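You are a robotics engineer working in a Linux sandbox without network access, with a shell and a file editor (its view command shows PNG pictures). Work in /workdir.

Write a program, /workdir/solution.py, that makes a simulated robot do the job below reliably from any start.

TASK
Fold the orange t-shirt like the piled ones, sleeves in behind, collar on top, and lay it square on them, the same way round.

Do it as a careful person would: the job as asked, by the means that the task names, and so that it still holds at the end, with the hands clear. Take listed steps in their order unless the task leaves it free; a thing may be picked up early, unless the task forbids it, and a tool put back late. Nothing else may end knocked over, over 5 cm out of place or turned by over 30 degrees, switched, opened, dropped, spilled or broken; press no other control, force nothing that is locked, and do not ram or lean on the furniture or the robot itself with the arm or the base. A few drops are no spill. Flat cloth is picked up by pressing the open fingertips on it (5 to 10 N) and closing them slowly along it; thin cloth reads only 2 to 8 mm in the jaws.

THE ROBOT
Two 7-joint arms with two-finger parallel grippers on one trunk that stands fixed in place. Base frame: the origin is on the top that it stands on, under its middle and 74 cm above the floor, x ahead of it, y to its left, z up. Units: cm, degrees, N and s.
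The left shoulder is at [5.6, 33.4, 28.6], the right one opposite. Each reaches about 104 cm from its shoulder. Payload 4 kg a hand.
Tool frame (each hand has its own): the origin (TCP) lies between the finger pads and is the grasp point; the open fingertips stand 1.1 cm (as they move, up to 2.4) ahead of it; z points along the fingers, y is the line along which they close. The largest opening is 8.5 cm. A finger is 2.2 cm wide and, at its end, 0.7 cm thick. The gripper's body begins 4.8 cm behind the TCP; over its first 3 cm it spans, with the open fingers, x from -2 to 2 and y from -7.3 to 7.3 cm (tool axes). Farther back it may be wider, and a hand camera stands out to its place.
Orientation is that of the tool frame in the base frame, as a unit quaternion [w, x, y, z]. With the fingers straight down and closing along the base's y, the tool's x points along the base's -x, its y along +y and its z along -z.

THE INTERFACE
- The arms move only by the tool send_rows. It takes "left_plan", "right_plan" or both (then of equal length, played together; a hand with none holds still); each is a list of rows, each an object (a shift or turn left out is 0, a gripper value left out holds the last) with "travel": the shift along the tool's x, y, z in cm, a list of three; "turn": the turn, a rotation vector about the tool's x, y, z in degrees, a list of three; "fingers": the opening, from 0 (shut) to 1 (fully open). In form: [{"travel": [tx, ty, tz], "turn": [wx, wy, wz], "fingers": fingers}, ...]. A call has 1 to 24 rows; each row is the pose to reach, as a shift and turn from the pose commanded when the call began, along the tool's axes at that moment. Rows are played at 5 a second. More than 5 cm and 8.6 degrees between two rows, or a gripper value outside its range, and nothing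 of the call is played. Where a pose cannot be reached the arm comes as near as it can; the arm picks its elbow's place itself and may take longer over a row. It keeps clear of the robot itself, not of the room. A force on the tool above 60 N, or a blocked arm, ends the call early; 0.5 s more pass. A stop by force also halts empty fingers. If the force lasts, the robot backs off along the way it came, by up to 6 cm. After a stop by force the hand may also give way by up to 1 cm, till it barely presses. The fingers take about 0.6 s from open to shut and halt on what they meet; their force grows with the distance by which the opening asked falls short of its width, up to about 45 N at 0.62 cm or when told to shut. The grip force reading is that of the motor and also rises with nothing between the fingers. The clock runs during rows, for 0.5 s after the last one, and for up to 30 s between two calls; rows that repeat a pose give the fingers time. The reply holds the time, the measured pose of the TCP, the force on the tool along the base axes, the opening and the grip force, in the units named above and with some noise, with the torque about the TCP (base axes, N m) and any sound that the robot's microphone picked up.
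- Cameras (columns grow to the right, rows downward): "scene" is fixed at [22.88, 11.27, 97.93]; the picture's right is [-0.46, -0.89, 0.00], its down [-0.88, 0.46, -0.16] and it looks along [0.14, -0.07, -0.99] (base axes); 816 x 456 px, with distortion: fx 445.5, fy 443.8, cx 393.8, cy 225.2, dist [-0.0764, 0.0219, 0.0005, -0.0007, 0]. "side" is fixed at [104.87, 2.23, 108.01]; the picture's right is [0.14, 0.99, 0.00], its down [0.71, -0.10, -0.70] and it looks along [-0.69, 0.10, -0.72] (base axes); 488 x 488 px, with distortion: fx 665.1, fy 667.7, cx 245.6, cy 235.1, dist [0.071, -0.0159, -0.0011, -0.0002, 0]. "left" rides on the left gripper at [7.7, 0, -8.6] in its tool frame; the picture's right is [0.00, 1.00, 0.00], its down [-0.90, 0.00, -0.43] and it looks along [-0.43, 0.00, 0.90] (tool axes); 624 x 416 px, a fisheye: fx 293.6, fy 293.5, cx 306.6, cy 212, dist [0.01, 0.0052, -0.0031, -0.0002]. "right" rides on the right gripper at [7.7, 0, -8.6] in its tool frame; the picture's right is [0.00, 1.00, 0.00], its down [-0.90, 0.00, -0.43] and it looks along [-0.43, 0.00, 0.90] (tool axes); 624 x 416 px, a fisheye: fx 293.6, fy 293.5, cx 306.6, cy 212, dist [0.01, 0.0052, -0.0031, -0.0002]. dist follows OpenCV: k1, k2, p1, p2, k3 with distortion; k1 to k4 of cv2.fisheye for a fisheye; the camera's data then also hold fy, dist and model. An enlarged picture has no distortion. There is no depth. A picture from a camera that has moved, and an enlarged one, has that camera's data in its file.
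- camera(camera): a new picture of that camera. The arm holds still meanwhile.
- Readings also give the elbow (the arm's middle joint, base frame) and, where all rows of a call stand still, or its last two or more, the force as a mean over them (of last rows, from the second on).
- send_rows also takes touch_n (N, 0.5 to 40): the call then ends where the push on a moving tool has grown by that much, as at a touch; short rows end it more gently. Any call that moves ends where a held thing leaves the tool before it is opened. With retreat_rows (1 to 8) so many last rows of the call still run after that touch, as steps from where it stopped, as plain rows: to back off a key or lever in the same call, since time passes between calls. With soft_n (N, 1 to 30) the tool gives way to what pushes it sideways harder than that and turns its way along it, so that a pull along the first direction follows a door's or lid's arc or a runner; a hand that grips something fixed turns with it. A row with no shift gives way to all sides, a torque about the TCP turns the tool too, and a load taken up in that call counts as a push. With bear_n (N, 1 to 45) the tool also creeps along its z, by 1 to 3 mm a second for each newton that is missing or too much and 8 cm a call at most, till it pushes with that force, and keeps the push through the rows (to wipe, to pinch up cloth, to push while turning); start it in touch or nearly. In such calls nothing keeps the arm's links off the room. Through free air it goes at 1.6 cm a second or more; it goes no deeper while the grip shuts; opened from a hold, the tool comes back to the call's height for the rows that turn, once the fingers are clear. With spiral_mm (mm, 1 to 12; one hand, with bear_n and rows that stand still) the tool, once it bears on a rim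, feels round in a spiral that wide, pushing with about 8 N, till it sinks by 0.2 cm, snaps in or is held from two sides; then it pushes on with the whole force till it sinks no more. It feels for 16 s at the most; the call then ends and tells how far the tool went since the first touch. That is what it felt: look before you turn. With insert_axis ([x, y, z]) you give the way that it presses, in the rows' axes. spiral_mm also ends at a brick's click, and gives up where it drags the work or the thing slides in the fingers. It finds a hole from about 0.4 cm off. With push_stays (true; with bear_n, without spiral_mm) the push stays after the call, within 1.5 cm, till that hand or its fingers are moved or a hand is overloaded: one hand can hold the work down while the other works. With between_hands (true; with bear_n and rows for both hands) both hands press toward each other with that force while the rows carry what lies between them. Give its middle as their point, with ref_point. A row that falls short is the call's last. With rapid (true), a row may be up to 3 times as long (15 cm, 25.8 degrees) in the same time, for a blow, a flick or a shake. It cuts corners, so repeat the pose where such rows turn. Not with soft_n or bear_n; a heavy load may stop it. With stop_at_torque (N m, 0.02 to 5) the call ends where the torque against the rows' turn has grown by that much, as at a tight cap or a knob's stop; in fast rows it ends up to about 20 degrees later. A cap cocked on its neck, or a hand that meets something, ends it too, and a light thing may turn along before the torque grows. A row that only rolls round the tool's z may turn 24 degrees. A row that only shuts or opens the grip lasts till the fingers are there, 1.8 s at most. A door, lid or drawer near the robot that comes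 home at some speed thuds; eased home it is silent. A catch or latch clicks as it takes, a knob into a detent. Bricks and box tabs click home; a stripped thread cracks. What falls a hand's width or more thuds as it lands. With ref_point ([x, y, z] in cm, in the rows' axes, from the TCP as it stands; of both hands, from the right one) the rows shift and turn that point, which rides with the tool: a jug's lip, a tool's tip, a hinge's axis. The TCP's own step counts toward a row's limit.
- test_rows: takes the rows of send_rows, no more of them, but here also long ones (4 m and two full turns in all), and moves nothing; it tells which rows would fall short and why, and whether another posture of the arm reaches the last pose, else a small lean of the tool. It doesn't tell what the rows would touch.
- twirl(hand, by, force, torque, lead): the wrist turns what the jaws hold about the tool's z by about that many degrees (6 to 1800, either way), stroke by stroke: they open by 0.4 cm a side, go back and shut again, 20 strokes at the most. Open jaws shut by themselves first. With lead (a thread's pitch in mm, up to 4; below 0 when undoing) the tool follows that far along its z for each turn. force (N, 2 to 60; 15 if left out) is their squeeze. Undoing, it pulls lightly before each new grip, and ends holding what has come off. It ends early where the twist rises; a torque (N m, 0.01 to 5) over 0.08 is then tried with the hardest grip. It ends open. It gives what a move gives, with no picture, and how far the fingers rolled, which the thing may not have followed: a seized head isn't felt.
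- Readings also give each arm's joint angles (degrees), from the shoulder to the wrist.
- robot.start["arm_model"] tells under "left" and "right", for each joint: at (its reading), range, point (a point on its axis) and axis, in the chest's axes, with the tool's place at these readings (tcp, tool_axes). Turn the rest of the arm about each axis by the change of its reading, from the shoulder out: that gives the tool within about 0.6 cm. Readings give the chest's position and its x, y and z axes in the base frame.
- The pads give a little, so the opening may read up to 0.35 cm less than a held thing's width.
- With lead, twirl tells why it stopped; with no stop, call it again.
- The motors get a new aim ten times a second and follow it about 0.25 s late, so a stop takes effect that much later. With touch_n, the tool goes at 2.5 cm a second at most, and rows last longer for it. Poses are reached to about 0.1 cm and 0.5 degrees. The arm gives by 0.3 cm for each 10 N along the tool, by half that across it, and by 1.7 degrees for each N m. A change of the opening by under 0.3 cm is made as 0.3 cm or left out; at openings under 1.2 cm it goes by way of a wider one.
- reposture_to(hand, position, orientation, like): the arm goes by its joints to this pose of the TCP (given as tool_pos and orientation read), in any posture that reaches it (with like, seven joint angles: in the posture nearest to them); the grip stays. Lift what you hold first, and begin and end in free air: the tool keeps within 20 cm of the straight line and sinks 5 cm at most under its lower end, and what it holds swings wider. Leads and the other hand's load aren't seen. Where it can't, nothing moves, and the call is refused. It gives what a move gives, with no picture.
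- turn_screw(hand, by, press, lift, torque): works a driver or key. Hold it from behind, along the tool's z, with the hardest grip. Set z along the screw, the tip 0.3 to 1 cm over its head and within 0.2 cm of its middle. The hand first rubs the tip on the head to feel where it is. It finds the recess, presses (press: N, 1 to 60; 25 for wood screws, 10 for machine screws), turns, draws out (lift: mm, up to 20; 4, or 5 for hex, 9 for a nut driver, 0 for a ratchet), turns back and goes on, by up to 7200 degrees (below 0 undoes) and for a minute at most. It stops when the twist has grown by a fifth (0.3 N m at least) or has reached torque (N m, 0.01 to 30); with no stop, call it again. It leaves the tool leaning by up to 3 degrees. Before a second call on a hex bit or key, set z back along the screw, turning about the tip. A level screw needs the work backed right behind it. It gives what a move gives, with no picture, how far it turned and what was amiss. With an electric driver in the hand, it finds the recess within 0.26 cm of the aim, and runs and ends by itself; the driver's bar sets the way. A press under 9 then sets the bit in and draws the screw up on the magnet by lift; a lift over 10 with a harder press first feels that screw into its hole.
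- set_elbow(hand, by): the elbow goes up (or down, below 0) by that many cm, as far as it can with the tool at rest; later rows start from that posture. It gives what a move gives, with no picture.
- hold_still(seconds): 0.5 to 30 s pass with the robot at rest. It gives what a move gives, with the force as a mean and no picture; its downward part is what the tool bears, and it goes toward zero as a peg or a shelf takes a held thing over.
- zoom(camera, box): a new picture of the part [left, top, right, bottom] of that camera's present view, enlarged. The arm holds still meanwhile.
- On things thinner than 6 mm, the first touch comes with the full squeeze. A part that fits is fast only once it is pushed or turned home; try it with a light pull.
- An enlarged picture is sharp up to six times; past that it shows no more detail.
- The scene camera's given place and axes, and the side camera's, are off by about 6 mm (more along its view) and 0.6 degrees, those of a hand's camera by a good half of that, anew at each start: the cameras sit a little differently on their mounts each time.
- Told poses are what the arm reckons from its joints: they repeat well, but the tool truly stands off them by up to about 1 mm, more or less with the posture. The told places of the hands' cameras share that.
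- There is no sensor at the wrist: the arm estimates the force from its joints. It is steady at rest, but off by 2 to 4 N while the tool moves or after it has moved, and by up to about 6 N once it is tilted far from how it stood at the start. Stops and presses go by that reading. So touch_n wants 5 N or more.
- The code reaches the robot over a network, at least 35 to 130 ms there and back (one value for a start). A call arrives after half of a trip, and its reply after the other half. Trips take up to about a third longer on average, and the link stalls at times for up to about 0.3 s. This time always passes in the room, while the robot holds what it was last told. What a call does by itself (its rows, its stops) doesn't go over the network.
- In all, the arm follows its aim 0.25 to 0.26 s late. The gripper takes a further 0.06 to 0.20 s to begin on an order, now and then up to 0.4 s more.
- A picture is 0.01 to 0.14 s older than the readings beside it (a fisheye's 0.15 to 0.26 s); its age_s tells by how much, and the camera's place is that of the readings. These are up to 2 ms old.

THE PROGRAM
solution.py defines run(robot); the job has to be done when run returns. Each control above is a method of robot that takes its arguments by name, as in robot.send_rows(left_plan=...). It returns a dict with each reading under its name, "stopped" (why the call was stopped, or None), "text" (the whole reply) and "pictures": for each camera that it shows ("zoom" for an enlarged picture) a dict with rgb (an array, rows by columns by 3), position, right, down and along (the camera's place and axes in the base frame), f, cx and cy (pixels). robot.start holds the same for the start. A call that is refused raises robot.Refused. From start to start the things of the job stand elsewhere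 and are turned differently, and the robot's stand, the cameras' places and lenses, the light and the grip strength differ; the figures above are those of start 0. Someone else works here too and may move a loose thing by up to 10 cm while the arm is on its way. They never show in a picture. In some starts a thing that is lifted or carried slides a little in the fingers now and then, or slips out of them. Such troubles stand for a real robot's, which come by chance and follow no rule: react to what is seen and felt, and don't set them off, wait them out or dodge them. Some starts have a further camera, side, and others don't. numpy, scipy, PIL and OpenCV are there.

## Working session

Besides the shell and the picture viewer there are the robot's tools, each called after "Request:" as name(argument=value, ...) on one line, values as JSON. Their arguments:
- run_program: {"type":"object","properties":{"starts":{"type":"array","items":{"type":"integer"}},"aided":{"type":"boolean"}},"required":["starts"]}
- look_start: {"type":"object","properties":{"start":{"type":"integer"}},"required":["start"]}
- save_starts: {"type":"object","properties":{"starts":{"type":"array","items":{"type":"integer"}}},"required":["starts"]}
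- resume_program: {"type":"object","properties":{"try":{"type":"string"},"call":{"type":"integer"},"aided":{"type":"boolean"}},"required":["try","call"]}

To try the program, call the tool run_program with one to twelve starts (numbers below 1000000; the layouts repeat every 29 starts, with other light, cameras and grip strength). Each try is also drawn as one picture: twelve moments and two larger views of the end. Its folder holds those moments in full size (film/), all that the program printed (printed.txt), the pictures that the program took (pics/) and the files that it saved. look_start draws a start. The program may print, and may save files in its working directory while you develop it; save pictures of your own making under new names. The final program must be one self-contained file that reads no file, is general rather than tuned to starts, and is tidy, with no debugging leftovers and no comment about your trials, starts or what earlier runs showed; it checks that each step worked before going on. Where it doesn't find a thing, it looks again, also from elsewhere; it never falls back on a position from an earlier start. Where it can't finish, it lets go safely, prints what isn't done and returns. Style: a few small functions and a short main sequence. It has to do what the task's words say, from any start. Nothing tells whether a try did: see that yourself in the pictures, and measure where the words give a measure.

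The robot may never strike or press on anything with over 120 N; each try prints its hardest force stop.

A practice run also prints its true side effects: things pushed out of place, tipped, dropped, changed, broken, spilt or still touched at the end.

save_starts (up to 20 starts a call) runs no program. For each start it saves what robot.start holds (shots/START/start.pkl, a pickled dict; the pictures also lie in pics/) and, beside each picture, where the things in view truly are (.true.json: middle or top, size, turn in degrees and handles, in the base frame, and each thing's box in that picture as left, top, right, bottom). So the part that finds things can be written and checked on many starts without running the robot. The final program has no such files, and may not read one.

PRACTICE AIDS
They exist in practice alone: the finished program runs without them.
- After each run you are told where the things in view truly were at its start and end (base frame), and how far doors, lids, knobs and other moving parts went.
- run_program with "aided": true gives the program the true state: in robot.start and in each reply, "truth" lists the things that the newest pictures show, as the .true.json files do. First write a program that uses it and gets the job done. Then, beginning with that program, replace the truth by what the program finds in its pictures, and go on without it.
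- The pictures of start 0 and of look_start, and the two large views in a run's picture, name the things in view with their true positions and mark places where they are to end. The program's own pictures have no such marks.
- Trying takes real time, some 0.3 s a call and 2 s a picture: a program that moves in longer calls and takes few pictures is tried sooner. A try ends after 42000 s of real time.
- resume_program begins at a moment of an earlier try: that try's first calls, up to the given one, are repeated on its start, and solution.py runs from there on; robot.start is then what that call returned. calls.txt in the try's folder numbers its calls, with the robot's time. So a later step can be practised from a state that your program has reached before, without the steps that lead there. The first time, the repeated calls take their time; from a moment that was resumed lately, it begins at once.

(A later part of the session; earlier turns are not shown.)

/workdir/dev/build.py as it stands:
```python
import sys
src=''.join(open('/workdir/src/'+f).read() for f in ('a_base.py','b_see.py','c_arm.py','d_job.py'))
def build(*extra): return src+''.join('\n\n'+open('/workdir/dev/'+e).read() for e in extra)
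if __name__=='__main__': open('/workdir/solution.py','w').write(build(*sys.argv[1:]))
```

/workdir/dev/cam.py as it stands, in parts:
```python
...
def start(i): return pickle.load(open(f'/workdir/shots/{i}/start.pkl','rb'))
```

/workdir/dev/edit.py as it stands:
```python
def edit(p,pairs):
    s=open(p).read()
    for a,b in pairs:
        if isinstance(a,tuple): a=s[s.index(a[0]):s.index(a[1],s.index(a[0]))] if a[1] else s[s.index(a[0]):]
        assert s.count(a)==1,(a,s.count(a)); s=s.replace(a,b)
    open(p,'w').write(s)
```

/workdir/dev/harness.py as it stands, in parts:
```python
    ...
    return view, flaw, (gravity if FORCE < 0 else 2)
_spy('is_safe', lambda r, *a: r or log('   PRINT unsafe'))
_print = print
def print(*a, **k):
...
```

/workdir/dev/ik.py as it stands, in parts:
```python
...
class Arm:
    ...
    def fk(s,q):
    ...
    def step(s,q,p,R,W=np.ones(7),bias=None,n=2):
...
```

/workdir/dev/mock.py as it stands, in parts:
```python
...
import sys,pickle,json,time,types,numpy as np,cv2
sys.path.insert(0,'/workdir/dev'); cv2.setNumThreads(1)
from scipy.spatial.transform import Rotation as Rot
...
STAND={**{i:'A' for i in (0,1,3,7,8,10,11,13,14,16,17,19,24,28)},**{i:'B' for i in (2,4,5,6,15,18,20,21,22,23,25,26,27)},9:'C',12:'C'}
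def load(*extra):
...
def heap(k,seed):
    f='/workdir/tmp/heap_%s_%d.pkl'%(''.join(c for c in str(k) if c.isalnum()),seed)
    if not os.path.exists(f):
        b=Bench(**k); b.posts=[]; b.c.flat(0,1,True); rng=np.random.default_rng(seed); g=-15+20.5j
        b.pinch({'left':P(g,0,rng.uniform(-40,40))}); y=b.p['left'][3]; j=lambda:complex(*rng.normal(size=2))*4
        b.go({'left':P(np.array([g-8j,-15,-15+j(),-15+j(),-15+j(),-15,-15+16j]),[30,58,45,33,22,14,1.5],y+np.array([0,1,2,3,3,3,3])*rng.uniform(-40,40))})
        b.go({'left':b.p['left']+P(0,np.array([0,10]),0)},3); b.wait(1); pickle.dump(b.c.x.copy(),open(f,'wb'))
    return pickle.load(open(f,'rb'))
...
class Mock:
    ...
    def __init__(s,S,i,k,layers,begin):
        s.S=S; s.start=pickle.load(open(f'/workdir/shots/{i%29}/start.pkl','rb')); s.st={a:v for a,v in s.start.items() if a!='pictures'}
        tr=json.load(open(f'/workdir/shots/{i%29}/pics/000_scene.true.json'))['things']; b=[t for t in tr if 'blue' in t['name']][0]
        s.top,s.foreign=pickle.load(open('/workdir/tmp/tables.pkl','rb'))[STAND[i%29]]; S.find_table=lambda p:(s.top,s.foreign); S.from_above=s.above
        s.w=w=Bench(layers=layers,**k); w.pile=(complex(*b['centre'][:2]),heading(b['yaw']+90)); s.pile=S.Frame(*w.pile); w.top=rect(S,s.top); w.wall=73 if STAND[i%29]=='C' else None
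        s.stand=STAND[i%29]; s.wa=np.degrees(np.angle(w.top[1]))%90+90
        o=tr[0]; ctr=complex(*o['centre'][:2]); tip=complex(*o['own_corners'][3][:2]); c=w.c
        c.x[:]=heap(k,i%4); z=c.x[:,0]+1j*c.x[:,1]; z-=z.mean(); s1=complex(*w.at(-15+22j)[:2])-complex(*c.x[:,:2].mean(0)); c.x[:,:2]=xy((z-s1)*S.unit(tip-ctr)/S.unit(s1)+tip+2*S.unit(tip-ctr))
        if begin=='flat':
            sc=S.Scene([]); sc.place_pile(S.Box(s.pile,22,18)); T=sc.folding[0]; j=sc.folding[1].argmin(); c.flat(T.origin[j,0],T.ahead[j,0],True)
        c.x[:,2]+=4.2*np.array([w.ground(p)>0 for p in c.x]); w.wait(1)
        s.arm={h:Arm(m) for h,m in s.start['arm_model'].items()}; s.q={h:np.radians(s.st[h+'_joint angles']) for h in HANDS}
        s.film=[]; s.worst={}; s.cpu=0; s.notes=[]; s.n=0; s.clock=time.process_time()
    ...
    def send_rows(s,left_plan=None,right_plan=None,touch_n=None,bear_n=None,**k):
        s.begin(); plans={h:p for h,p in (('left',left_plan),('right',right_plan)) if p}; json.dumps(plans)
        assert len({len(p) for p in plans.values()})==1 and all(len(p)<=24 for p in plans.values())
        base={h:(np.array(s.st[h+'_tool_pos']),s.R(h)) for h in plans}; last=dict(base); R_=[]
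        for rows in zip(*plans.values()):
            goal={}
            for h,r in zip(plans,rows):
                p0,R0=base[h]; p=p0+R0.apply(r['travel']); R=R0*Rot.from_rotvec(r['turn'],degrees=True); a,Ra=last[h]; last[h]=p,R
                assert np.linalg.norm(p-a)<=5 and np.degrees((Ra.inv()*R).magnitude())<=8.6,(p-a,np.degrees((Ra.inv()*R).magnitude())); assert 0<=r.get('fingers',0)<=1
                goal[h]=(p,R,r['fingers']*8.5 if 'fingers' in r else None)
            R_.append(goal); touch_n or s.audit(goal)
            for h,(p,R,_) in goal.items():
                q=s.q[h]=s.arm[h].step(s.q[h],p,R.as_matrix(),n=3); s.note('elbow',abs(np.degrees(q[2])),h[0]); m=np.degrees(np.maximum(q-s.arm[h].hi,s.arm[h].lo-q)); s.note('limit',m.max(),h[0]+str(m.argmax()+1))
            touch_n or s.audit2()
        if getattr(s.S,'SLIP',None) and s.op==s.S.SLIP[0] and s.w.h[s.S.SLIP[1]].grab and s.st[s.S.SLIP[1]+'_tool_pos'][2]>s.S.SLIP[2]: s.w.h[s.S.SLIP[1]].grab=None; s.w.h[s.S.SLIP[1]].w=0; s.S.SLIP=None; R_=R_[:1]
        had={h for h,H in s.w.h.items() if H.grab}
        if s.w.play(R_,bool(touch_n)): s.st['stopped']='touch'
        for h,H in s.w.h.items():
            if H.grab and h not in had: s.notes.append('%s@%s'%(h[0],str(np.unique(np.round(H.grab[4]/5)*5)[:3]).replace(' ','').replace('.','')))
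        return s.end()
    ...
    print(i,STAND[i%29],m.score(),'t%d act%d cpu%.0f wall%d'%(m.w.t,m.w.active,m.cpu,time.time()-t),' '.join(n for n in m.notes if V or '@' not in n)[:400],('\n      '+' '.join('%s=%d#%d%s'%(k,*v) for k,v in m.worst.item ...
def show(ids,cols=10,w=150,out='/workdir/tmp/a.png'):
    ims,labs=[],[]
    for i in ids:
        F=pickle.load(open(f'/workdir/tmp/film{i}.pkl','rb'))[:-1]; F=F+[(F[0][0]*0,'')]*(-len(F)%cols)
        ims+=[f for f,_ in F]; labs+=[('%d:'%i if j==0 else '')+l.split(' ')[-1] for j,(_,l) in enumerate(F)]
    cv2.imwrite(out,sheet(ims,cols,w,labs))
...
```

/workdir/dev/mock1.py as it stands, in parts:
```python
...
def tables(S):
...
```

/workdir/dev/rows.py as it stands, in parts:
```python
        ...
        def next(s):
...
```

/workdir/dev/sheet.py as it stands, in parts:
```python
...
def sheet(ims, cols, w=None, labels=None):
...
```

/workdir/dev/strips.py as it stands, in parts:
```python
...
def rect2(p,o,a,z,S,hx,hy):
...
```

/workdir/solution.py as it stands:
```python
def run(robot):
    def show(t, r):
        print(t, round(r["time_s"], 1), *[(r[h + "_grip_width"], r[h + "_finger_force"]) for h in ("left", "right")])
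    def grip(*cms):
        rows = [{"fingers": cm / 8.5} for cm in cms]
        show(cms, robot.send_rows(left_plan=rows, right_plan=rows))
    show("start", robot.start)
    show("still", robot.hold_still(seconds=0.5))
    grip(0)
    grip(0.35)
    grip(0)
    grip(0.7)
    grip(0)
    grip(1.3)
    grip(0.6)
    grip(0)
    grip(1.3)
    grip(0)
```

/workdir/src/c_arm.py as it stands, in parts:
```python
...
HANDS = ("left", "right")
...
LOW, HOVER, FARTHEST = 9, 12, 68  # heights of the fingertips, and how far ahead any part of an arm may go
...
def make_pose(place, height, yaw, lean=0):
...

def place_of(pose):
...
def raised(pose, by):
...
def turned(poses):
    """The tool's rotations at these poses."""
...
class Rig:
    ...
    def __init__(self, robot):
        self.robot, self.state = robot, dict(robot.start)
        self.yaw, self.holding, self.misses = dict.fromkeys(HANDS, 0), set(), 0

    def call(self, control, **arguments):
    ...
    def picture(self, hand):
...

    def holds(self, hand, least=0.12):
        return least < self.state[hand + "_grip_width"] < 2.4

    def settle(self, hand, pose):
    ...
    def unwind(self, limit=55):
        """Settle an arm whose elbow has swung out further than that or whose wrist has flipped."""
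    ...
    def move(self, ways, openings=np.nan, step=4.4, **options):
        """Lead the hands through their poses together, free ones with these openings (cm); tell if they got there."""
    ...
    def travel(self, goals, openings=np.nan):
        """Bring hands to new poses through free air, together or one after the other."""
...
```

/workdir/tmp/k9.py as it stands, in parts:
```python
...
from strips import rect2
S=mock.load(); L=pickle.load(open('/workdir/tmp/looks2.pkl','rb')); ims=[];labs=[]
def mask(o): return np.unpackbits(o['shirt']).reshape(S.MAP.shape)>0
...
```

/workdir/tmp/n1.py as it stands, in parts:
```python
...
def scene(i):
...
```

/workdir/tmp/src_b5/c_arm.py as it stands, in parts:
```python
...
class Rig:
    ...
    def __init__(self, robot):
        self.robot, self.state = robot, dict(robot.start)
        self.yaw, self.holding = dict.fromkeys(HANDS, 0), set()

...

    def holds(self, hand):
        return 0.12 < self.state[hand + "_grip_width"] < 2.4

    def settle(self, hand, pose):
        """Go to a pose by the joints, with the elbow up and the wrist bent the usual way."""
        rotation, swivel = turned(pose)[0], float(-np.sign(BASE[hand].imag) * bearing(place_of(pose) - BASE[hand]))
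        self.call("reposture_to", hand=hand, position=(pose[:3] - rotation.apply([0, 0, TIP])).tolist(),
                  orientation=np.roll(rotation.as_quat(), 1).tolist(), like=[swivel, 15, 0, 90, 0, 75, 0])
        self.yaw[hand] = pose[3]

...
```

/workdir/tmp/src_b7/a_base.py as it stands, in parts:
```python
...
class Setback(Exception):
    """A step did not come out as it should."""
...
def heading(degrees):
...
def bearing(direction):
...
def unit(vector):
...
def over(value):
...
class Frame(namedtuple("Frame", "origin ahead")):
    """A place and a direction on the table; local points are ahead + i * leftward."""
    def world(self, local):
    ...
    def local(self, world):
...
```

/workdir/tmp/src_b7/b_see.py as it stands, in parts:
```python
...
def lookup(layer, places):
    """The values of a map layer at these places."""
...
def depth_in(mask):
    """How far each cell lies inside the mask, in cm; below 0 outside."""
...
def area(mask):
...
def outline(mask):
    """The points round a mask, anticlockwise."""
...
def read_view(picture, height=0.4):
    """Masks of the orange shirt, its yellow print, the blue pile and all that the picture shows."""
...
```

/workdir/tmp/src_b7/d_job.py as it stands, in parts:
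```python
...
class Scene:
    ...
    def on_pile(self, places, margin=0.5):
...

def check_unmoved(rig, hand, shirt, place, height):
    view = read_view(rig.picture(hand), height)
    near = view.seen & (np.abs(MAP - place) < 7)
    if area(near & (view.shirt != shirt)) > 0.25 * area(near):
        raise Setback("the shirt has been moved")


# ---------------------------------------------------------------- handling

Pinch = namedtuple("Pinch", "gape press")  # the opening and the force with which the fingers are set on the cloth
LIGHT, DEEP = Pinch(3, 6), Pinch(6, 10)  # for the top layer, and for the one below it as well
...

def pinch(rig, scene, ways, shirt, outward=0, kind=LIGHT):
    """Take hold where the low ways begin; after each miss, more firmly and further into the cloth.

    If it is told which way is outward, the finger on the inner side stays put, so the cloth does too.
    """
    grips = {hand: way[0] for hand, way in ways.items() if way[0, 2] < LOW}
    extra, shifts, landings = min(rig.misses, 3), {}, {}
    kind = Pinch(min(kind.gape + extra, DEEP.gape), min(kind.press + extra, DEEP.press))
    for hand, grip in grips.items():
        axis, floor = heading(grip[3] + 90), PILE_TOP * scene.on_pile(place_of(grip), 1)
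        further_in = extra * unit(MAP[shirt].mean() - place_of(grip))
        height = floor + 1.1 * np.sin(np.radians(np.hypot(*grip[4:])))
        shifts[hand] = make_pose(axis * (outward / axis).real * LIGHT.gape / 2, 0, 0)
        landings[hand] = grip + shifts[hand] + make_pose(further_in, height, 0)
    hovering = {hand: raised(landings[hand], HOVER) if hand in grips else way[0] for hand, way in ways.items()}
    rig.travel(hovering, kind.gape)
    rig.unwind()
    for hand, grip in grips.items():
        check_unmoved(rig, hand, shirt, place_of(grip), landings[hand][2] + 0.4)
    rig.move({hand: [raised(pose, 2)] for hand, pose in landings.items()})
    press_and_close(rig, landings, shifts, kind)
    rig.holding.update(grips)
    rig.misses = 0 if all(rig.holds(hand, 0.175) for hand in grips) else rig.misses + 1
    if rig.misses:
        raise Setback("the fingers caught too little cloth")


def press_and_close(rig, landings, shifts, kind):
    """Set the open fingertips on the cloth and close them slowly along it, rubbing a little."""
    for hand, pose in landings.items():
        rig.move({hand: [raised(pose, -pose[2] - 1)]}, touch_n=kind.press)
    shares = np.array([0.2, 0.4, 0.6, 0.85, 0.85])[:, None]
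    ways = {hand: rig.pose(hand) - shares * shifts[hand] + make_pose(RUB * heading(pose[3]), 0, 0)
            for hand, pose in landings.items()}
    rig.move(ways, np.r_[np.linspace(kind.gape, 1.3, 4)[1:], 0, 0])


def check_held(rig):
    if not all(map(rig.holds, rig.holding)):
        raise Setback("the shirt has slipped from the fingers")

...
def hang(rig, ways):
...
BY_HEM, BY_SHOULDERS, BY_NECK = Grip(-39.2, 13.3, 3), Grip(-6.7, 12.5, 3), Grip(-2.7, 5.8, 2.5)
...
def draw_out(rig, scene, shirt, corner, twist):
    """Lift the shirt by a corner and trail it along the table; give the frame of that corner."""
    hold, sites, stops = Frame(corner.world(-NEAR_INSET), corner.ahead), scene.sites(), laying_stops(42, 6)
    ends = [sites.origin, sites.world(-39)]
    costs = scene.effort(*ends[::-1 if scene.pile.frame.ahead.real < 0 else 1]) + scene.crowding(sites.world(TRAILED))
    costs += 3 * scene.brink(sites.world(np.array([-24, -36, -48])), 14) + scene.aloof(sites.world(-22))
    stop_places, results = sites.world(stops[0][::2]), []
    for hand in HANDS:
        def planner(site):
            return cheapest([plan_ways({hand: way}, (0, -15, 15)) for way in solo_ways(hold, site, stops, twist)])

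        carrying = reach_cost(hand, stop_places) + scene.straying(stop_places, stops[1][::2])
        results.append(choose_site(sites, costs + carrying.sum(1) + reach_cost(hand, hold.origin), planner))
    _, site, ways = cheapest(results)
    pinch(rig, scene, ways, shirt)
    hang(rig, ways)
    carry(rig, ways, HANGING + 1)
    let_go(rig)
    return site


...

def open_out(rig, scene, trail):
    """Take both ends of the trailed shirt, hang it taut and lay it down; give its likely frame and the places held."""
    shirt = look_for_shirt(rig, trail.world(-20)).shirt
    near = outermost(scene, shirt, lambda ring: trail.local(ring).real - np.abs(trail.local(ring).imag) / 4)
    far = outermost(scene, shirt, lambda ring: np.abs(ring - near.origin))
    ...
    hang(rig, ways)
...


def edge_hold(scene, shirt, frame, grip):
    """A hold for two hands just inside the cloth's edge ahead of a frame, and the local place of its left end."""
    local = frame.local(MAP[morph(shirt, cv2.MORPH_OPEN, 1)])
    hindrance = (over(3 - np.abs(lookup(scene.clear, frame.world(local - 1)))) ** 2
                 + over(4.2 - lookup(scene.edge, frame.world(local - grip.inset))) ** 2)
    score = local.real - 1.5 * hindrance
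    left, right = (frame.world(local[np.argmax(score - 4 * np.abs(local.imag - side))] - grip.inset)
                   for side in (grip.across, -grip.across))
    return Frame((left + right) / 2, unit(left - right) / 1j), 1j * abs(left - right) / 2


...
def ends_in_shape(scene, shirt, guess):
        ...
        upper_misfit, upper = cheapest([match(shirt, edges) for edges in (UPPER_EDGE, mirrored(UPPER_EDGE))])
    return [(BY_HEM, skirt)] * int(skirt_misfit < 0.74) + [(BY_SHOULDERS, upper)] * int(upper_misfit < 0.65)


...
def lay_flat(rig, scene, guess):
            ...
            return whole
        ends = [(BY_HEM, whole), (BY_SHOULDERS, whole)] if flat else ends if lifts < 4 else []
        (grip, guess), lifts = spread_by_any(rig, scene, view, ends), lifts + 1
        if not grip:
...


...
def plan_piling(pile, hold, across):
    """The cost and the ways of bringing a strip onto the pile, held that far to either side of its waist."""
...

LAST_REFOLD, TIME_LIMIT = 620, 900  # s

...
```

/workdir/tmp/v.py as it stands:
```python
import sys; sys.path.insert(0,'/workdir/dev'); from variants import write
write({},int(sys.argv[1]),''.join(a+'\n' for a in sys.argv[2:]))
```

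```bash
cd /workdir && python3 - <<'EOF'
import sys; sys.path.insert(0,'dev')
from edit import edit
edit('src/c_arm.py',[
("self.yaw, self.holding, self.misses = dict.fromkeys(HANDS, 0), set(), 0","self.yaw, self.holding = dict.fromkeys(HANDS, 0), set()"),
("""    def holds(self, hand, least=0.12):
        return least < self.state[hand + "_grip_width"] < 2.4
""","""    def holds(self, hand):
        return 0.12 < self.state[hand + "_grip_width"] < 2.4

    def squeeze(self):
        \"\"\"Ease and shut again any fingers that halted on the soft cloth short of their full force.\"\"\"
        for hand in HANDS:
            if hand in self.holding and self.state[hand + "_finger_force"] < 15:
                self.call("send_rows", **{hand + "_plan": [{"fingers": 0.05}, {"fingers": 0}]})
"""),
])
edit('src/d_job.py',[
(("def pinch(rig","def press_and_close"),'''def pinch(rig, scene, ways, shirt, outward=0, kind=LIGHT):
    """Take hold where the low ways begin; after a miss, more firmly and further into the cloth.

    If it is told which way is outward, the finger on the inner side stays put, so the cloth does too.
    """
    grips = {hand: way[0] for hand, way in ways.items() if way[0, 2] < LOW}
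    axes = {hand: heading(grip[3] + 90) for hand, grip in grips.items()}
    shifts = {hand: make_pose(axis * (outward / axis).real * LIGHT.gape / 2, 0, 0) for hand, axis in axes.items()}
    for extra in (0, 1.5, 3):
        landings = {hand: landing(scene, shirt, grip, extra) + shifts[hand]
                    for hand, grip in grips.items() if hand not in rig.holding}
        firmness = Pinch(*np.minimum(np.add(kind, extra), DEEP).tolist())
        if extra:
            rig.move({hand: raised(rig.pose(hand), np.array([0, 3])) for hand in landings}, firmness.gape)
        else:
            hover_over(rig, shirt, ways, landings, firmness.gape)
        press_and_close(rig, landings, shifts, firmness)
        rig.holding.update(filter(rig.holds, landings))
        if len(rig.holding) == len(grips):
            return
    rig.holding.update(grips)
    raise Setback("the fingers caught no cloth")


def landing(scene, shirt, grip, further_in):
    """The pose in which the open fingertips are about to touch the cloth at a grip."""
    shift = further_in * unit(MAP[shirt].mean() - place_of(grip))
    floor = PILE_TOP * scene.on_pile(place_of(grip) + shift, 1)
    return grip + make_pose(shift, floor + 1.1 * np.sin(np.radians(np.hypot(*grip[4:]))), 0)


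def hover_over(rig, shirt, ways, landings, gape):
    """Bring the hands over their landings, and see that the shirt still lies there."""
    rig.travel({hand: raised(landings[hand], HOVER) if hand in landings else ways[hand][0] for hand in ways}, gape)
    rig.unwind()
    for hand, pose in landings.items():
        view = read_view(rig.picture(hand), pose[2] + 0.4)
        near = view.seen & (np.abs(MAP - place_of(pose)) < 7)
        if area(near & (view.shirt != shirt)) > 0.25 * area(near):
            raise Setback("the shirt has been moved")


'''),
('''    """Set the open fingertips on the cloth and close them slowly along it, rubbing a little."""
''','''    """Set the open fingertips on the cloth and close them slowly along it, rubbing a little."""
    rig.move({hand: [raised(pose, 2)] for hand, pose in landings.items()})
'''),
(("def check_unmoved","# ---------------------------------------------------------------- handling"),""),
("""    pinch(rig, scene, ways, shirt)
    hang(rig, ways)
    laying =""","""    pinch(rig, scene, ways, shirt)
    rig.squeeze()
    hang(rig, ways)
    laying ="""),
("""                 + over(4.2 - lookup(scene.edge, frame.world(local - grip.inset))) ** 2)
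""","""                 + over(4.2 - lookup(scene.edge, holds)) ** 2 + 4 * over(1.2 - lookup(depth_in(shirt), holds)) ** 2)
"""),
("""    hindrance = (over(3 - np.abs(lookup(scene.clear, frame.world(local - 1)))) ** 2
""","""    holds = frame.world(local - grip.inset)
    hindrance = (over(3 - np.abs(lookup(scene.clear, frame.world(local - 1)))) ** 2
"""),
("""    left, right = (frame.world(local[np.argmax(score - 4 * np.abs(local.imag - side))] - grip.inset)
                   for side in (grip.across, -grip.across))
""","""    left, right = (holds[np.argmax(score - 4 * np.abs(local.imag - side))] for side in (grip.across, -grip.across))
"""),
("int(upper_misfit < 0.65)\n","""int(upper_misfit < 0.73)


def free_edge(shirt, held):
    \"\"\"The frame of a shirt whose hem would run from the corner that hung lowest to the nearer place held.\"\"\"
    ring = outline(shirt)
    lowest = ring[np.argmax(np.abs(((ring - held[0]) / (held[1] - held[0])).imag))]
    corner = ring[np.argmax(np.abs(ring - lowest) - 0.7 * np.abs(ring - min(held, key=lambda at: abs(at - lowest))))]
    ahead = 1j * unit(lowest - corner) * np.sign(((MAP[shirt].mean() - lowest) / (lowest - corner)).imag)
    return Frame((lowest + corner) / 2 - HEM.real * ahead, ahead)
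"""),
("""        ends = [(BY_HEM, whole), (BY_SHOULDERS, whole)] if flat else ends if lifts < 4 else []
""","""        if flat:
            ends = [(BY_HEM, whole), (BY_SHOULDERS, whole)]
        elif lifts > 3 or area(view.shirt) < 600:
            ends = []
        elif held and not lifts:
            ends.append((BY_HEM, free_edge(view.shirt, held)))
"""),
("LAST_REFOLD, TIME_LIMIT = 620, 900","LAST_REFOLD, TIME_LIMIT = 900, 1400"),
])
EOF
cat > tmp/k10.py <<'EOF'
"""Openings that do not show the skirt: the holds that the program would take next."""
import sys,pickle,os; sys.path.insert(0,'/workdir/dev'); sys.path.insert(0,'/workdir/tmp')
import mock,cam,numpy as np,cv2,types
from mock import STAND
from sheet import sheet
from strips import rect2
S=mock.load(); L=pickle.load(open('/workdir/tmp/looks2.pkl','rb')); T=pickle.load(open('/workdir/tmp/tables.pkl','rb')); ims=[];labs=[]
def mask(o): return np.unpackbits(o['shirt']).reshape(S.MAP.shape)>0
L=[o for o in L if o['op']=='open_out' and o['m']['skirt'][0]>=.74]
K=3.5
for o in L:
    r=o['m']; m=mask(o); h=o['hands']; mid=(h[0]+h[1])/2; a=S.unit(h[0]-h[1])*1j
    if S.area(m)<600: continue
    if ((S.MAP[m].mean()-mid)/a).real>0: a=-a
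    c=mid-14*a; im=rect2(cam.load(o['f']),c,a,.5,K,22,29)
    def P(z): q=(np.asarray(z)-c)/a; return np.int32(np.c_[29-q.imag,22-q.real]*K)
    own=np.array([complex(*p[:2]) for p in o['own']])
    for p,t in zip(P(np.r_[own,complex(*o['neck'][:2])]),'HHSSN'): cv2.putText(im,t,(int(p[0])-4,int(p[1])+4),0,.35,(255,0,0),1)
    sc=types.SimpleNamespace(edge=np.full(m.shape,20.),clear=np.full(m.shape,20.))
    for grip,f,col in [(S.BY_HEM,S.free_edge(m,h),(0,0,0))]+[(S.BY_SHOULDERS,S.Frame(*r['upper'][1:]),(0,255,0))]*int(r['upper'][0]<.73):
        end=np.sign(grip.along-S.HEM.real/2); hold,left=S.edge_hold(sc,m,S.Frame(f.origin,end*f.ahead),grip)
        for p in P(hold.world(np.array([left,-left]))): cv2.circle(im,tuple(map(int,p)),4,col,-1)
    ims.append(im); labs.append(o['run'].replace('start','')+' '+os.path.basename(o['f'])[:3])
cv2.imwrite('/workdir/tmp/a.png',sheet(ims,8,None,labs))
EOF
python3 tmp/k10.py
```

```text
(no output)
```

View /workdir/tmp/a.png

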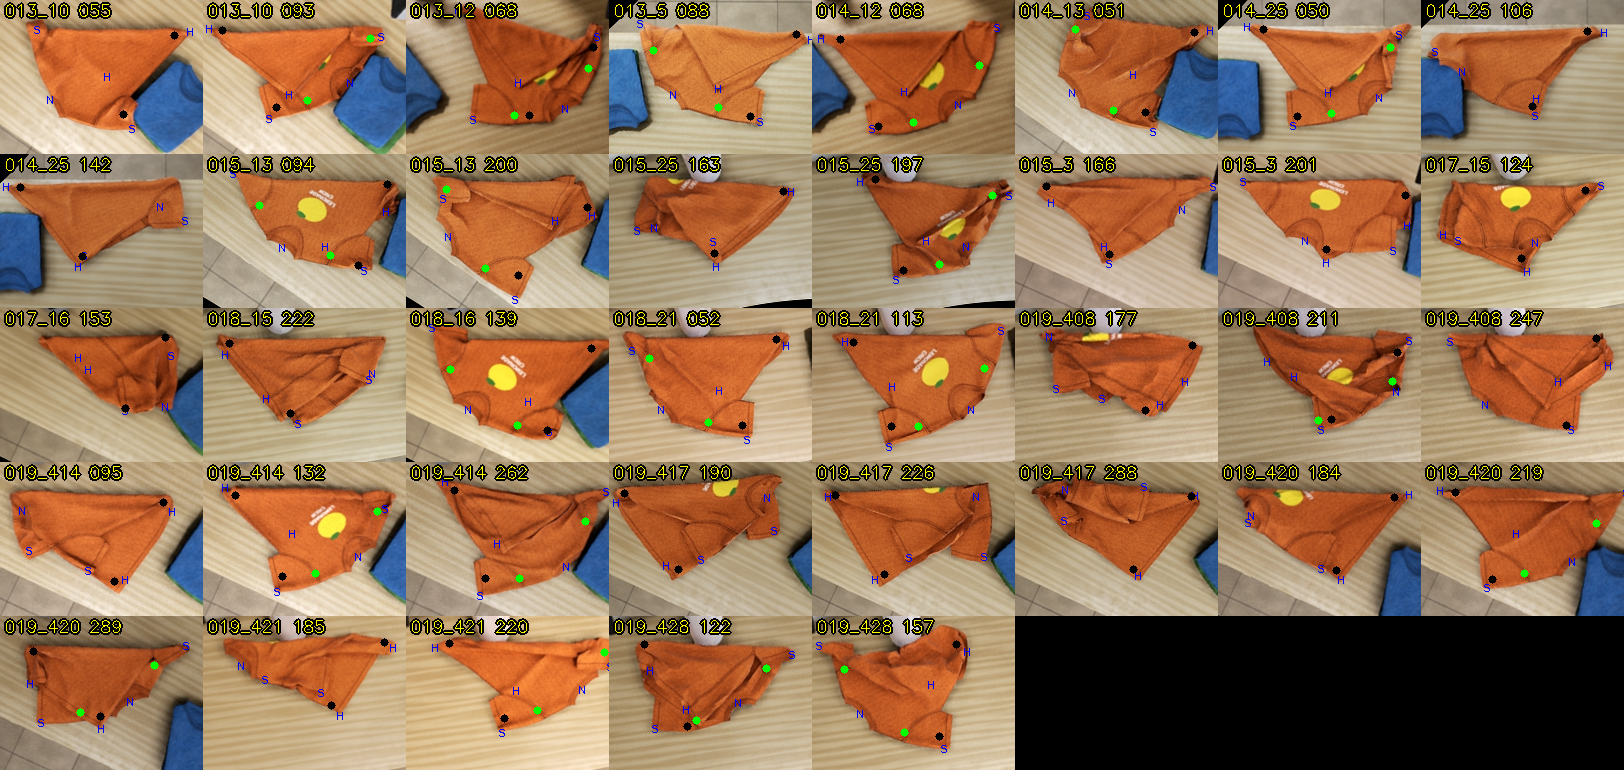

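```bash
cd /workdir && sed -i 's/^from edit import edit//' /dev/null; python3 dev/build.py && awk 'length>120' solution.py | head; time python3 dev/mock.py 2 6 27 22 TMAX=420 2>&1 | cut -c1-520
```

```text
Traceback (most recent call last):
  File "solution.py", line 1010, in open_out
    rig.squeeze()
    ~~~~~~~~~~~^^
  File "solution.py", line 500, in squeeze
    self.call("send_rows", **{hand + "_plan": [{"fingers": 0.05}, {"fingers": 0}]})
    ~~~~~~~~~^^^^^^^^^^^^^^^^^^^^^^^^^^^^^^^^^^^^^^^^^^^^^^^^^^^^^^^^^^^^^^^^^^^^^^
  File "solution.py", line 471, in call
    reply = getattr(self.robot, control)(**arguments)
  File "/workdir/dev/mock.py", line 93, in send_rows
    p0,R0=base[h]; p=p0+R0.apply(r['travel']); R=R0*Rot.from_rotvec(r['turn'],degrees=True); a,Ra=last[h]; last[h]=p,R
                                 ~^^^^^^^^^^
KeyError: 'travel'
2 B BAD z-0.9 L26.4 W37.0 s7.2 e[-0.1,3.5,52.7,-34.6] top0.68 t50 act21 cpu8 wall17 |draw_o 2/1 |open_o 13/0 
Traceback (most recent call last):
  File "solution.py", line 1010, in open_out
    rig.squeeze()
    ~~~~~~~~~~~^^
  File "solution.py", line 500, in squeeze
    self.call("send_rows", **{hand + "_plan": [{"fingers": 0.05}, {"fingers": 0}]})
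    ~~~~~~~~~^^^^^^^^^^^^^^^^^^^^^^^^^^^^^^^^^^^^^^^^^^^^^^^^^^^^^^^^^^^^^^^^^^^^^^
  File "solution.py", line 471, in call
    reply = getattr(self.robot, control)(**arguments)
  File "/workdir/dev/mock.py", line 93, in send_rows
    p0,R0=base[h]; p=p0+R0.apply(r['travel']); R=R0*Rot.from_rotvec(r['turn'],degrees=True); a,Ra=last[h]; last[h]=p,R
                                 ~^^^^^^^^^^
KeyError: 'travel'
6 B BAD z-1.5 L31.7 W41.3 s9.3 e[18.6,-9.8,54.7,-32.3] top0.58 t49 act21 cpu8 wall17 |draw_o 2/1 |open_o 13/0 
Traceback (most recent call last):
  File "solution.py", line 1010, in open_out
    rig.squeeze()
    ~~~~~~~~~~~^^
  File "solution.py", line 500, in squeeze
    self.call("send_rows", **{hand + "_plan": [{"fingers": 0.05}, {"fingers": 0}]})
    ~~~~~~~~~^^^^^^^^^^^^^^^^^^^^^^^^^^^^^^^^^^^^^^^^^^^^^^^^^^^^^^^^^^^^^^^^^^^^^^
  File "solution.py", line 471, in call
    reply = getattr(self.robot, control)(**arguments)
  File "/workdir/dev/mock.py", line 93, in send_rows
    p0,R0=base[h]; p=p0+R0.apply(r['travel']); R=R0*Rot.from_rotvec(r['turn'],degrees=True); a,Ra=last[h]; last[h]=p,R
                                 ~^^^^^^^^^^
KeyError: 'travel'
22 B BAD z0.6 L33.6 W30.7 s9.3 e[18.2,-7.4,49.7,-38.0] top0.52 t52 act22 cpu8 wall17 |draw_o 2/1 |open_o 14/0 
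Traceback (most recent call last):
  File "solution.py", line 1010, in open_out
    rig.squeeze()
    ~~~~~~~~~~~^^
  File "solution.py", line 500, in squeeze
    self.call("send_rows", **{hand + "_plan": [{"fingers": 0.05}, {"fingers": 0}]})
    ~~~~~~~~~^^^^^^^^^^^^^^^^^^^^^^^^^^^^^^^^^^^^^^^^^^^^^^^^^^^^^^^^^^^^^^^^^^^^^^
  File "solution.py", line 471, in call
    reply = getattr(self.robot, control)(**arguments)
  File "/workdir/dev/mock.py", line 93, in send_rows
    p0,R0=base[h]; p=p0+R0.apply(r['travel']); R=R0*Rot.from_rotvec(r['turn'],degrees=True); a,Ra=last[h]; last[h]=p,R
                                 ~^^^^^^^^^^
KeyError: 'travel'
27 B BAD z-0.8 L33.4 W41.8 s9.0 e[4.9,5.6,53.9,-31.0] top0.67 t54 act22 cpu8 wall24 |draw_o 2/1 |open_o 12/0 sed: couldn't edit /dev/null: not a regular file

real	0m45.204s
user	1m20.905s
sys	0m0.558s
```

```bash
cd /workdir && python3 - <<'EOF'
import sys; sys.path.insert(0,'dev')
from edit import edit
edit('dev/mock.py',[("        assert len({len(p) for p in plans.values()})==1","        if all('travel' not in r for p in plans.values() for r in p): return s.end()\n        assert len({len(p) for p in plans.values()})==1")])
EOF
time python3 dev/mock.py 2 6 27 22 TMAX=420 2>&1 | cut -c1-520
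```

```text
2 B GOOD z4.5 L22.6 W19.3 s1.4 e[-1.1,0.8,0.4,-0.0] top0.92 t177 act83 cpu11 wall45 |draw_o 2/1 |open_o 13/0 |spread 36/0 |tuck 1/0 |tuck 3/0 |pile_u 0/0 ~llook75 ~rlook34 <The shirt lies folded on the pile.> 
      m:pinch/hover_/travel=-1#78 e:fold_a/pile_u/carry=112#87l e:pile_u/let_go/glide=112#88l e:look_f/look_a/travel=85#89l
6 B GOOD z4.4 L22.7 W20.2 s0.6 e[-1.8,1.7,-1.1,2.3] top0.94 t317 act158 cpu19 wall86 |draw_o 2/1 |open_o 13/0 |draw_o 6/1 |open_o 13/0 |draw_o 6/4 ~rhang-100 |open_o 13/0 |spread 30/0 ~rhove58 ~rhang-62 ~llook-45 |spread 34/0 |tuck 1/0 |tuck 3/0 ~llook-33 |pile_u 0/0 <The shirt lies folded on the pile.> 
      e:draw_o/hang/carry=100#68r e:look_f/look_a/travel=83#103l c:pinch/hover_/travel=0#147
27 B BAD z4.1 L25.1 W17.6 s0.6 e[-0.6,2.8,-0.4,-0.9] top0.99 t179 act86 cpu11 wall76 |draw_o 2/1 |open_o 12/0 |spread 38/0 |tuck 1/0 |tuck 3/0 |pile_u 0/0 ~llook45 ~rlook37 <The shirt lies folded on the pile.> 
      c:pinch/hover_/travel=-1#78 m:pinch/hover_/travel=0#78 m:pile_u/pinch/press_=-1#81
22 B BAD z4.5 L22.6 W20.2 s1.1 e[-1.8,1.5,-1.7,3.0] top0.95 t357 act182 cpu22 wall99 |draw_o 2/1 |open_o 14/0 |spread 28/0 ~rlook-66 |tuck 0/0 |tuck 3/1 |pile_u 0/1 ~rlook42 <Folding again: something sticks out> |spread 39/1 ~llook40 |draw_o 2/1 |open_o 14/0 |spread 50/3 |tuck 3/0 |tuck 3/0 |pile_u 0/3 <The shirt lies folded on the pile.> 
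      c:pinch/hover_/travel=-1#77 m:pinch/hover_/travel=0#77 m:pile_u/pinch/press_=0#80
real	3m8.281s
user	5m2.963s
sys	0m2.974s
```

```bash
cd /workdir && cat > tmp/p3.py <<'EOF'
"""Piling with the real IK: joints and elbow along the planned way."""
import sys,inspect; sys.path.insert(0,'/workdir/dev'); sys.path.insert(0,'/workdir/tmp')
from n1 import *
from ik import Arm
def fine(w,n=8): t=np.linspace(0,len(w)-1,n*(len(w)-1)+1); return np.array([np.interp(t,np.arange(len(w)),c) for c in w.T]).T
def settle(arm,h,pose):
    R=S.turned(pose)[0].as_matrix(); p=pose[:3]-R[:,2]*2.4; q=np.radians([-np.sign(S.BASE[h].imag)*S.bearing(S.place_of(pose)-S.BASE[h]),15,0,90,0,75,0])
    q=min((q+np.eye(7)[6]*a for a in np.arange(-2.8,2.9,.4)),key=lambda q:np.linalg.norm(arm.fk(q)[1]-R))
    for _ in range(40): q=arm.step(q,p,R,bias=lambda q,a:-.3*np.eye(7)[2]*q[2])
    return q
def job(i):
    sc=scene(i); T,c=sc.folding; out='%d %s pile %s %.0f:'%(i,STAND[i],np.round(sc.pile.frame.origin),S.bearing(sc.pile.frame.ahead)); st=pickle.load(open(f'/workdir/shots/{i}/start.pkl','rb'))
    for j in np.argsort(c)[:N]:
        f=S.Frame(T.origin[j,0],T.ahead[j,0]); p,w=S.plan_piling(sc.pile.frame,S.Frame(f.world(S.WAIST),f.ahead),S.STRIP-S.WAIST_INSET); out+='\n site %s %.0f cost %.0f p%.0f'%(f.origin,S.bearing(f.ahead),c[j],p)
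        for h in S.HANDS[:NH]:
            arm=Arm(st['arm_model'][h]); q=settle(arm,h,w[h][0])
            for k,pose in enumerate(fine(w[h])):
                R=S.turned(pose)[0].as_matrix(); q=arm.step(q,pose[:3]-R[:,2]*2.4,R,n=3)
                if k==32 and (abs(np.degrees(q[2]))>60): q=settle(arm,h,pose)
                if k%8==0: J=arm.fk(q)[3]; out+='\n   %s %s q%s elbow %s wrist %s'%(h[0],pose.round().astype(int),np.degrees(q).round().astype(int),J[3].round().astype(int),J[5].round().astype(int))
    return out
N,NH=1,1
if __name__=='__main__':
    with Pool(2) as p:
        for o in p.imap(job,[int(a) for a in sys.argv[1:]] or range(29)): print(o,flush=True)
EOF
python3 tmp/p3.py 2 22 27 21 6 5
```

```text
2 B pile (25+12j) -166:
 site (30-45j) -100 cost 17 p14
   l [ 28 -21   0 -10  20  -3] q[ 79  51   0  87  31  38 -92] elbow [13  1 55] wrist [ 17 -19  31]
   l [ 28 -22  20 -10  29 -17] q[ 87  28   6  97  38  39 -98] elbow [ 8 13 66] wrist [ 12 -12  48]
   l [ 22  -9  32 -32  27 -17] q[ 86   4  -2 106  32  55 -71] elbow [ 7 30 71] wrist [ 7  0 60]
   l [ 17   3  32 -54 -20 -54] q[109 -36  68 137 -33  40  38] elbow [15 55 63] wrist [26 30 49]
   l [ 12  15  29 -76 -39 -43] q[ -6   6   0 133 -34  91  98] elbow [10 34 70] wrist [31 36 47]
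   l [ 12  15  26 -76 -39 -43] q[ -6  10   0 136 -34  85 102] elbow [13 34 70] wrist [31 36 44]
   l [ 22  17  16 -76 -27 -40] q[ -8  24   2 131 -36  68 113] elbow [23 36 67] wrist [36 38 39]
   l [ 33  20   7 -76 -18 -25] q[  1  34   4 121 -34  52 106] elbow [29 33 64] wrist [43 34 35]
22 B pile (23+13j) -147:
 site (32.5-40j) -100 cost 23 p16
   l [ 30 -16   0 -10   0   0] q[ 64  51   0  83   0  46 -54] elbow [21  4 55] wrist [ 30 -16  33]
   l [ 31 -17  20 -10  10 -14] q[ 66  25   2  92   3  46 -56] elbow [14 17 67] wrist [25 -9 52]
   l [ 23  -7  32 -26   6 -16] q[ 63   5  -3  98  -1  60 -40] elbow [ 8 30 71] wrist [20  2 63]
   l [ 16   2  32 -41   9  -8] q[ 69  -5 -10 107   7  69 -39] elbow [ 5 37 70] wrist [11  7 64]
   l [  9  11  29 -57 -34 -36] q[ 66 -10  50 135 -37  79  56] elbow [ 4 39 70] wrist [27 29 51]
   l [  9  11  26 -57 -34 -36] q[ 66  -4  55 139 -39  77  66] elbow [ 6 35 71] wrist [27 29 48]
   l [ 18  17  16 -57 -34 -36] q[ 37  34  57 134 -41  86 111] elbow [26 19 63] wrist [36 35 38]
   l [ 27  23   7 -57 -20 -13] q[ 47  41  61 129 -47  67 106] elbow [26 13 60] wrist [39 30 37]
27 B pile (23+13j) -159:
 site (30-45j) -100 cost 20 p17
   l [ 28 -21   0 -10  10  -2] q[ 73  52   0  82  13  43 -72] elbow [16  1 55] wrist [ 22 -20  33]
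   l [ 28 -22  20 -10  20 -16] q[ 79  28   5  91  19  42 -77] elbow [10 14 66] wrist [ 17 -13  51]
   l [ 21  -9  32 -30  19 -11] q[ 82   8  -1  96  20  64 -60] elbow [ 7 27 70] wrist [10 -3 62]
   l [ 15   2  32 -49 -22 -48] q[ 72 -11  47 134 -51  65  52] elbow [ 4 40 70] wrist [26 26 52]
   l [  9  14  29 -69 -37 -38] q[  1  -2   0 135 -35  89  83] elbow [ 4 34 71] wrist [27 33 49]
   l [  9  14  26 -69 -37 -38] q[  1   2   0 139 -36  83  87] elbow [ 8 34 71] wrist [27 33 46]
   l [ 19  18  16 -69 -26 -33] q[ -2  17   3 136 -34  64 100] elbow [18 34 69] wrist [33 35 41]
   l [ 29  22   7 -69 -19 -18] q[  6  29   6 127 -29  47  92] elbow [27 31 65] wrist [40 32 37]
21 B pile (25+6j) 180:
 site (30-47.5j) -100 cost 22 p17
   l [ 28 -24   0 -10  10  -2] q[ 74  54   0  76  12  46 -72] elbow [16  0 53] wrist [ 22 -23  33]
   l [ 28 -24  20 -10  20 -16] q[ 80  31   5  86  18  44 -77] elbow [10 12 65] wrist [ 17 -15  51]
   l [ 22 -11  32 -37  18 -13] q[ 78   9  -3  95  18  61 -51] elbow [ 8 27 70] wrist [12 -4 62]
   l [ 17   1  32 -63  21 -14] q[ 81  -9  -8 114  22  61 -34] elbow [ 6 40 70] wrist [ 6  9 62]
   l [ 13  12  29 -90 -36 -22] q[ 19   1   0 121 -31  88  81] elbow [ 7 33 71] wrist [32 24 54]
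   l [ 13  12  26 -90 -36 -22] q[ 19   4   0 125 -31  82  84] elbow [ 9 33 71] wrist [32 24 51]
   l [ 24  12  16 -90 -24 -22] q[ 17  17   2 124 -32  62  96] elbow [18 30 69] wrist [37 24 44]
   l [ 34  13   7 -90 -12 -10] q[ 26  30   5 117 -24  44  88] elbow [25 24 65] wrist [41 18 39]
6 B pile (32+20j) -161:
 site (32.5-40j) -90 cost 16 p14
   l [ 26 -17   0   0   0   0] q[ 68  50   0  86   0  45 -68] elbow [19  3 56] wrist [ 26 -17  33]
   l [ 27 -17  20   0  12 -12] q[ 76  25   6  93   7  47 -75] elbow [11 16 67] wrist [ 20 -10  52]
   l [ 23  -4  32 -24   6 -16] q[ 65   0   1 103  -2  60 -40] elbow [ 7 33 71] wrist [19  5 63]
   l [ 20   9  32 -47 -18 -33] q[ 51  -8  33 120 -34  77  40] elbow [ 3 37 70] wrist [30 27 58]
   l [ 18  21  29 -71 -30 -23] q[ 44   0  47 119 -21  93  78] elbow [ 7 33 71] wrist [34 34 55]
   l [ 18  21  26 -71 -30 -23] q[ 43   4  48 123 -22  88  84] elbow [ 9 31 71] wrist [34 34 52]
   l [ 28  25  16 -71 -19 -19] q[ 34  20  49 122 -29  72 103] elbow [19 25 68] wrist [39 35 46]
   l [ 38  29   7 -71 -11  -4] q[ 35  36  47 116 -34  55 103] elbow [27 19 62] wrist [45 31 39]
5 B pile (34+26j) -172:
 site (35-37.5j) -90 cost 10 p8
   l [ 29 -15   0   0  10   0] q[ 70  47   0  94  16  37 -83] elbow [17  4 57] wrist [ 23 -15  33]
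   l [ 29 -15  20   0  22 -12] q[ 80  22   6 101  23  42 -90] elbow [ 9 17 68] wrist [17 -8 51]
   l [ 25   1  32 -27  20 -10] q[ 74  -4   2 109  18  60 -52] elbow [ 6 36 71] wrist [14  7 62]
   l [ 24  15  32 -55 -17 -39] q[ 87 -21  74 120 -22  74  47] elbow [ 6 48 68] wrist [33 36 56]
   l [ 21  30  29 -82 -21 -25] q[-23   0   0 115 -14  94 108] elbow [ 6 34 71] wrist [32 44 57]
   l [ 21  30  26 -82 -21 -25] q[-23   3   0 119 -14  88 110] elbow [ 7 34 71] wrist [32 44 54]
   l [ 32  32  16 -82  -9 -23] q[-23  15  -1 121 -20  63 116] elbow [16 38 69] wrist [37 45 47]
   l [ 42  34   7 -82   1 -10] q[-11  27  -1 120 -18  34 107] elbow [25 37 66] wrist [42 40 39]
```

```bash
cd /workdir && sed -n 1,30p dev/variants.py && sed -i "s/^_spy('is_safe'/_spy('free_edge', lambda r, *a: log('   free_edge %s %.0f' % (_c(r.origin), bearing(r.ahead))))\n_spy('is_safe'/" dev/harness.py && python3 tmp/v.py 7500 "FORCE = 1" && python3 -c "import ast;ast.parse(open('solution.py').read())" && tail -4 solution.py && cp -r src tmp/src_b8 && cat dev/brief.py
```

```text
import sys,pickle; sys.path.insert(0,'/workdir/dev'); import build
def write(V,wall=5400,extra=''):
    T={}
    for i,v in V.items():
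        s=pickle.load(open(f'/workdir/shots/{i}/start.pkl','rb')); T[tuple(s['left_tool_pos']+s['right_tool_pos'])]=v; print(i,'side' in s['pictures'],end='; ')
    assert len(T)==len(V)
    open('/workdir/solution.py','w').write(build.build('harness.py')+'WALL = %d\nVARIANTS = %r\n'%(wall,T)+extra)
VARIANTS = {}
WALL = 7500
VARIANTS = {}
FORCE = 1
"""One line per operation of a run."""
import sys,re
for run in sys.argv[1:]:
    print('==',run); out=[]; ms=[]
    for l in open(f'/workdir/runs/{run}/log.txt'):
        l=l.rstrip(); m=re.match(r'(\d+) t(\S+) w\d+ (\S+)',l)
        if m:
            H=re.findall(r'\| (l|r) \[([^]]*)\] F\[[^]]*\] w(\S+) ff(\d+)',l); f=lambda p:','.join('%.0f'%float(a) for a in p.split(',')[:3])
            if 'press_and' in m[3] and 'TOUCH' not in l: out.append('\n%s t%.0f [%s] %s %s'%(m[1],float(m[2]),' '.join(ms),m[3].split('/')[0],' '.join('%s(%s)%s'%(h,f(p),w) for h,p,w,_ in H))); ms=[]
            elif 'stretch' in m[3] and len(H)==2: out.append('taut%.0f'%abs(complex(*map(float,H[0][1].split(',')[:2]))-complex(*map(float,H[1][1].split(',')[:2]))))
            elif 'let_go' in m[3]: out.append('->'+' '.join('%s(%s)'%(h,f(p).rsplit(',',1)[0]) for h,p,w,_ in H))
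            if '!!' in l and 'TOUCH' not in l and "None ['stops so far" not in l and "None ['hardest" not in l: out.append('\n    %s %s !!%s\n'%(m[1],m[3],l.split('!!')[1][:170]))
        elif l.startswith('   match'): ms.append(l.split()[2])
        elif l.startswith('   ready'): ms.append('R'+l.split()[1][0]+l.split()[4][0])
        elif l.startswith(('   PRINT','   flaws','   box','Trace','  File')): out.append('<'+l.strip().replace('PRINT ','').replace("'",'')+'>')
    print(' '.join(out))
```

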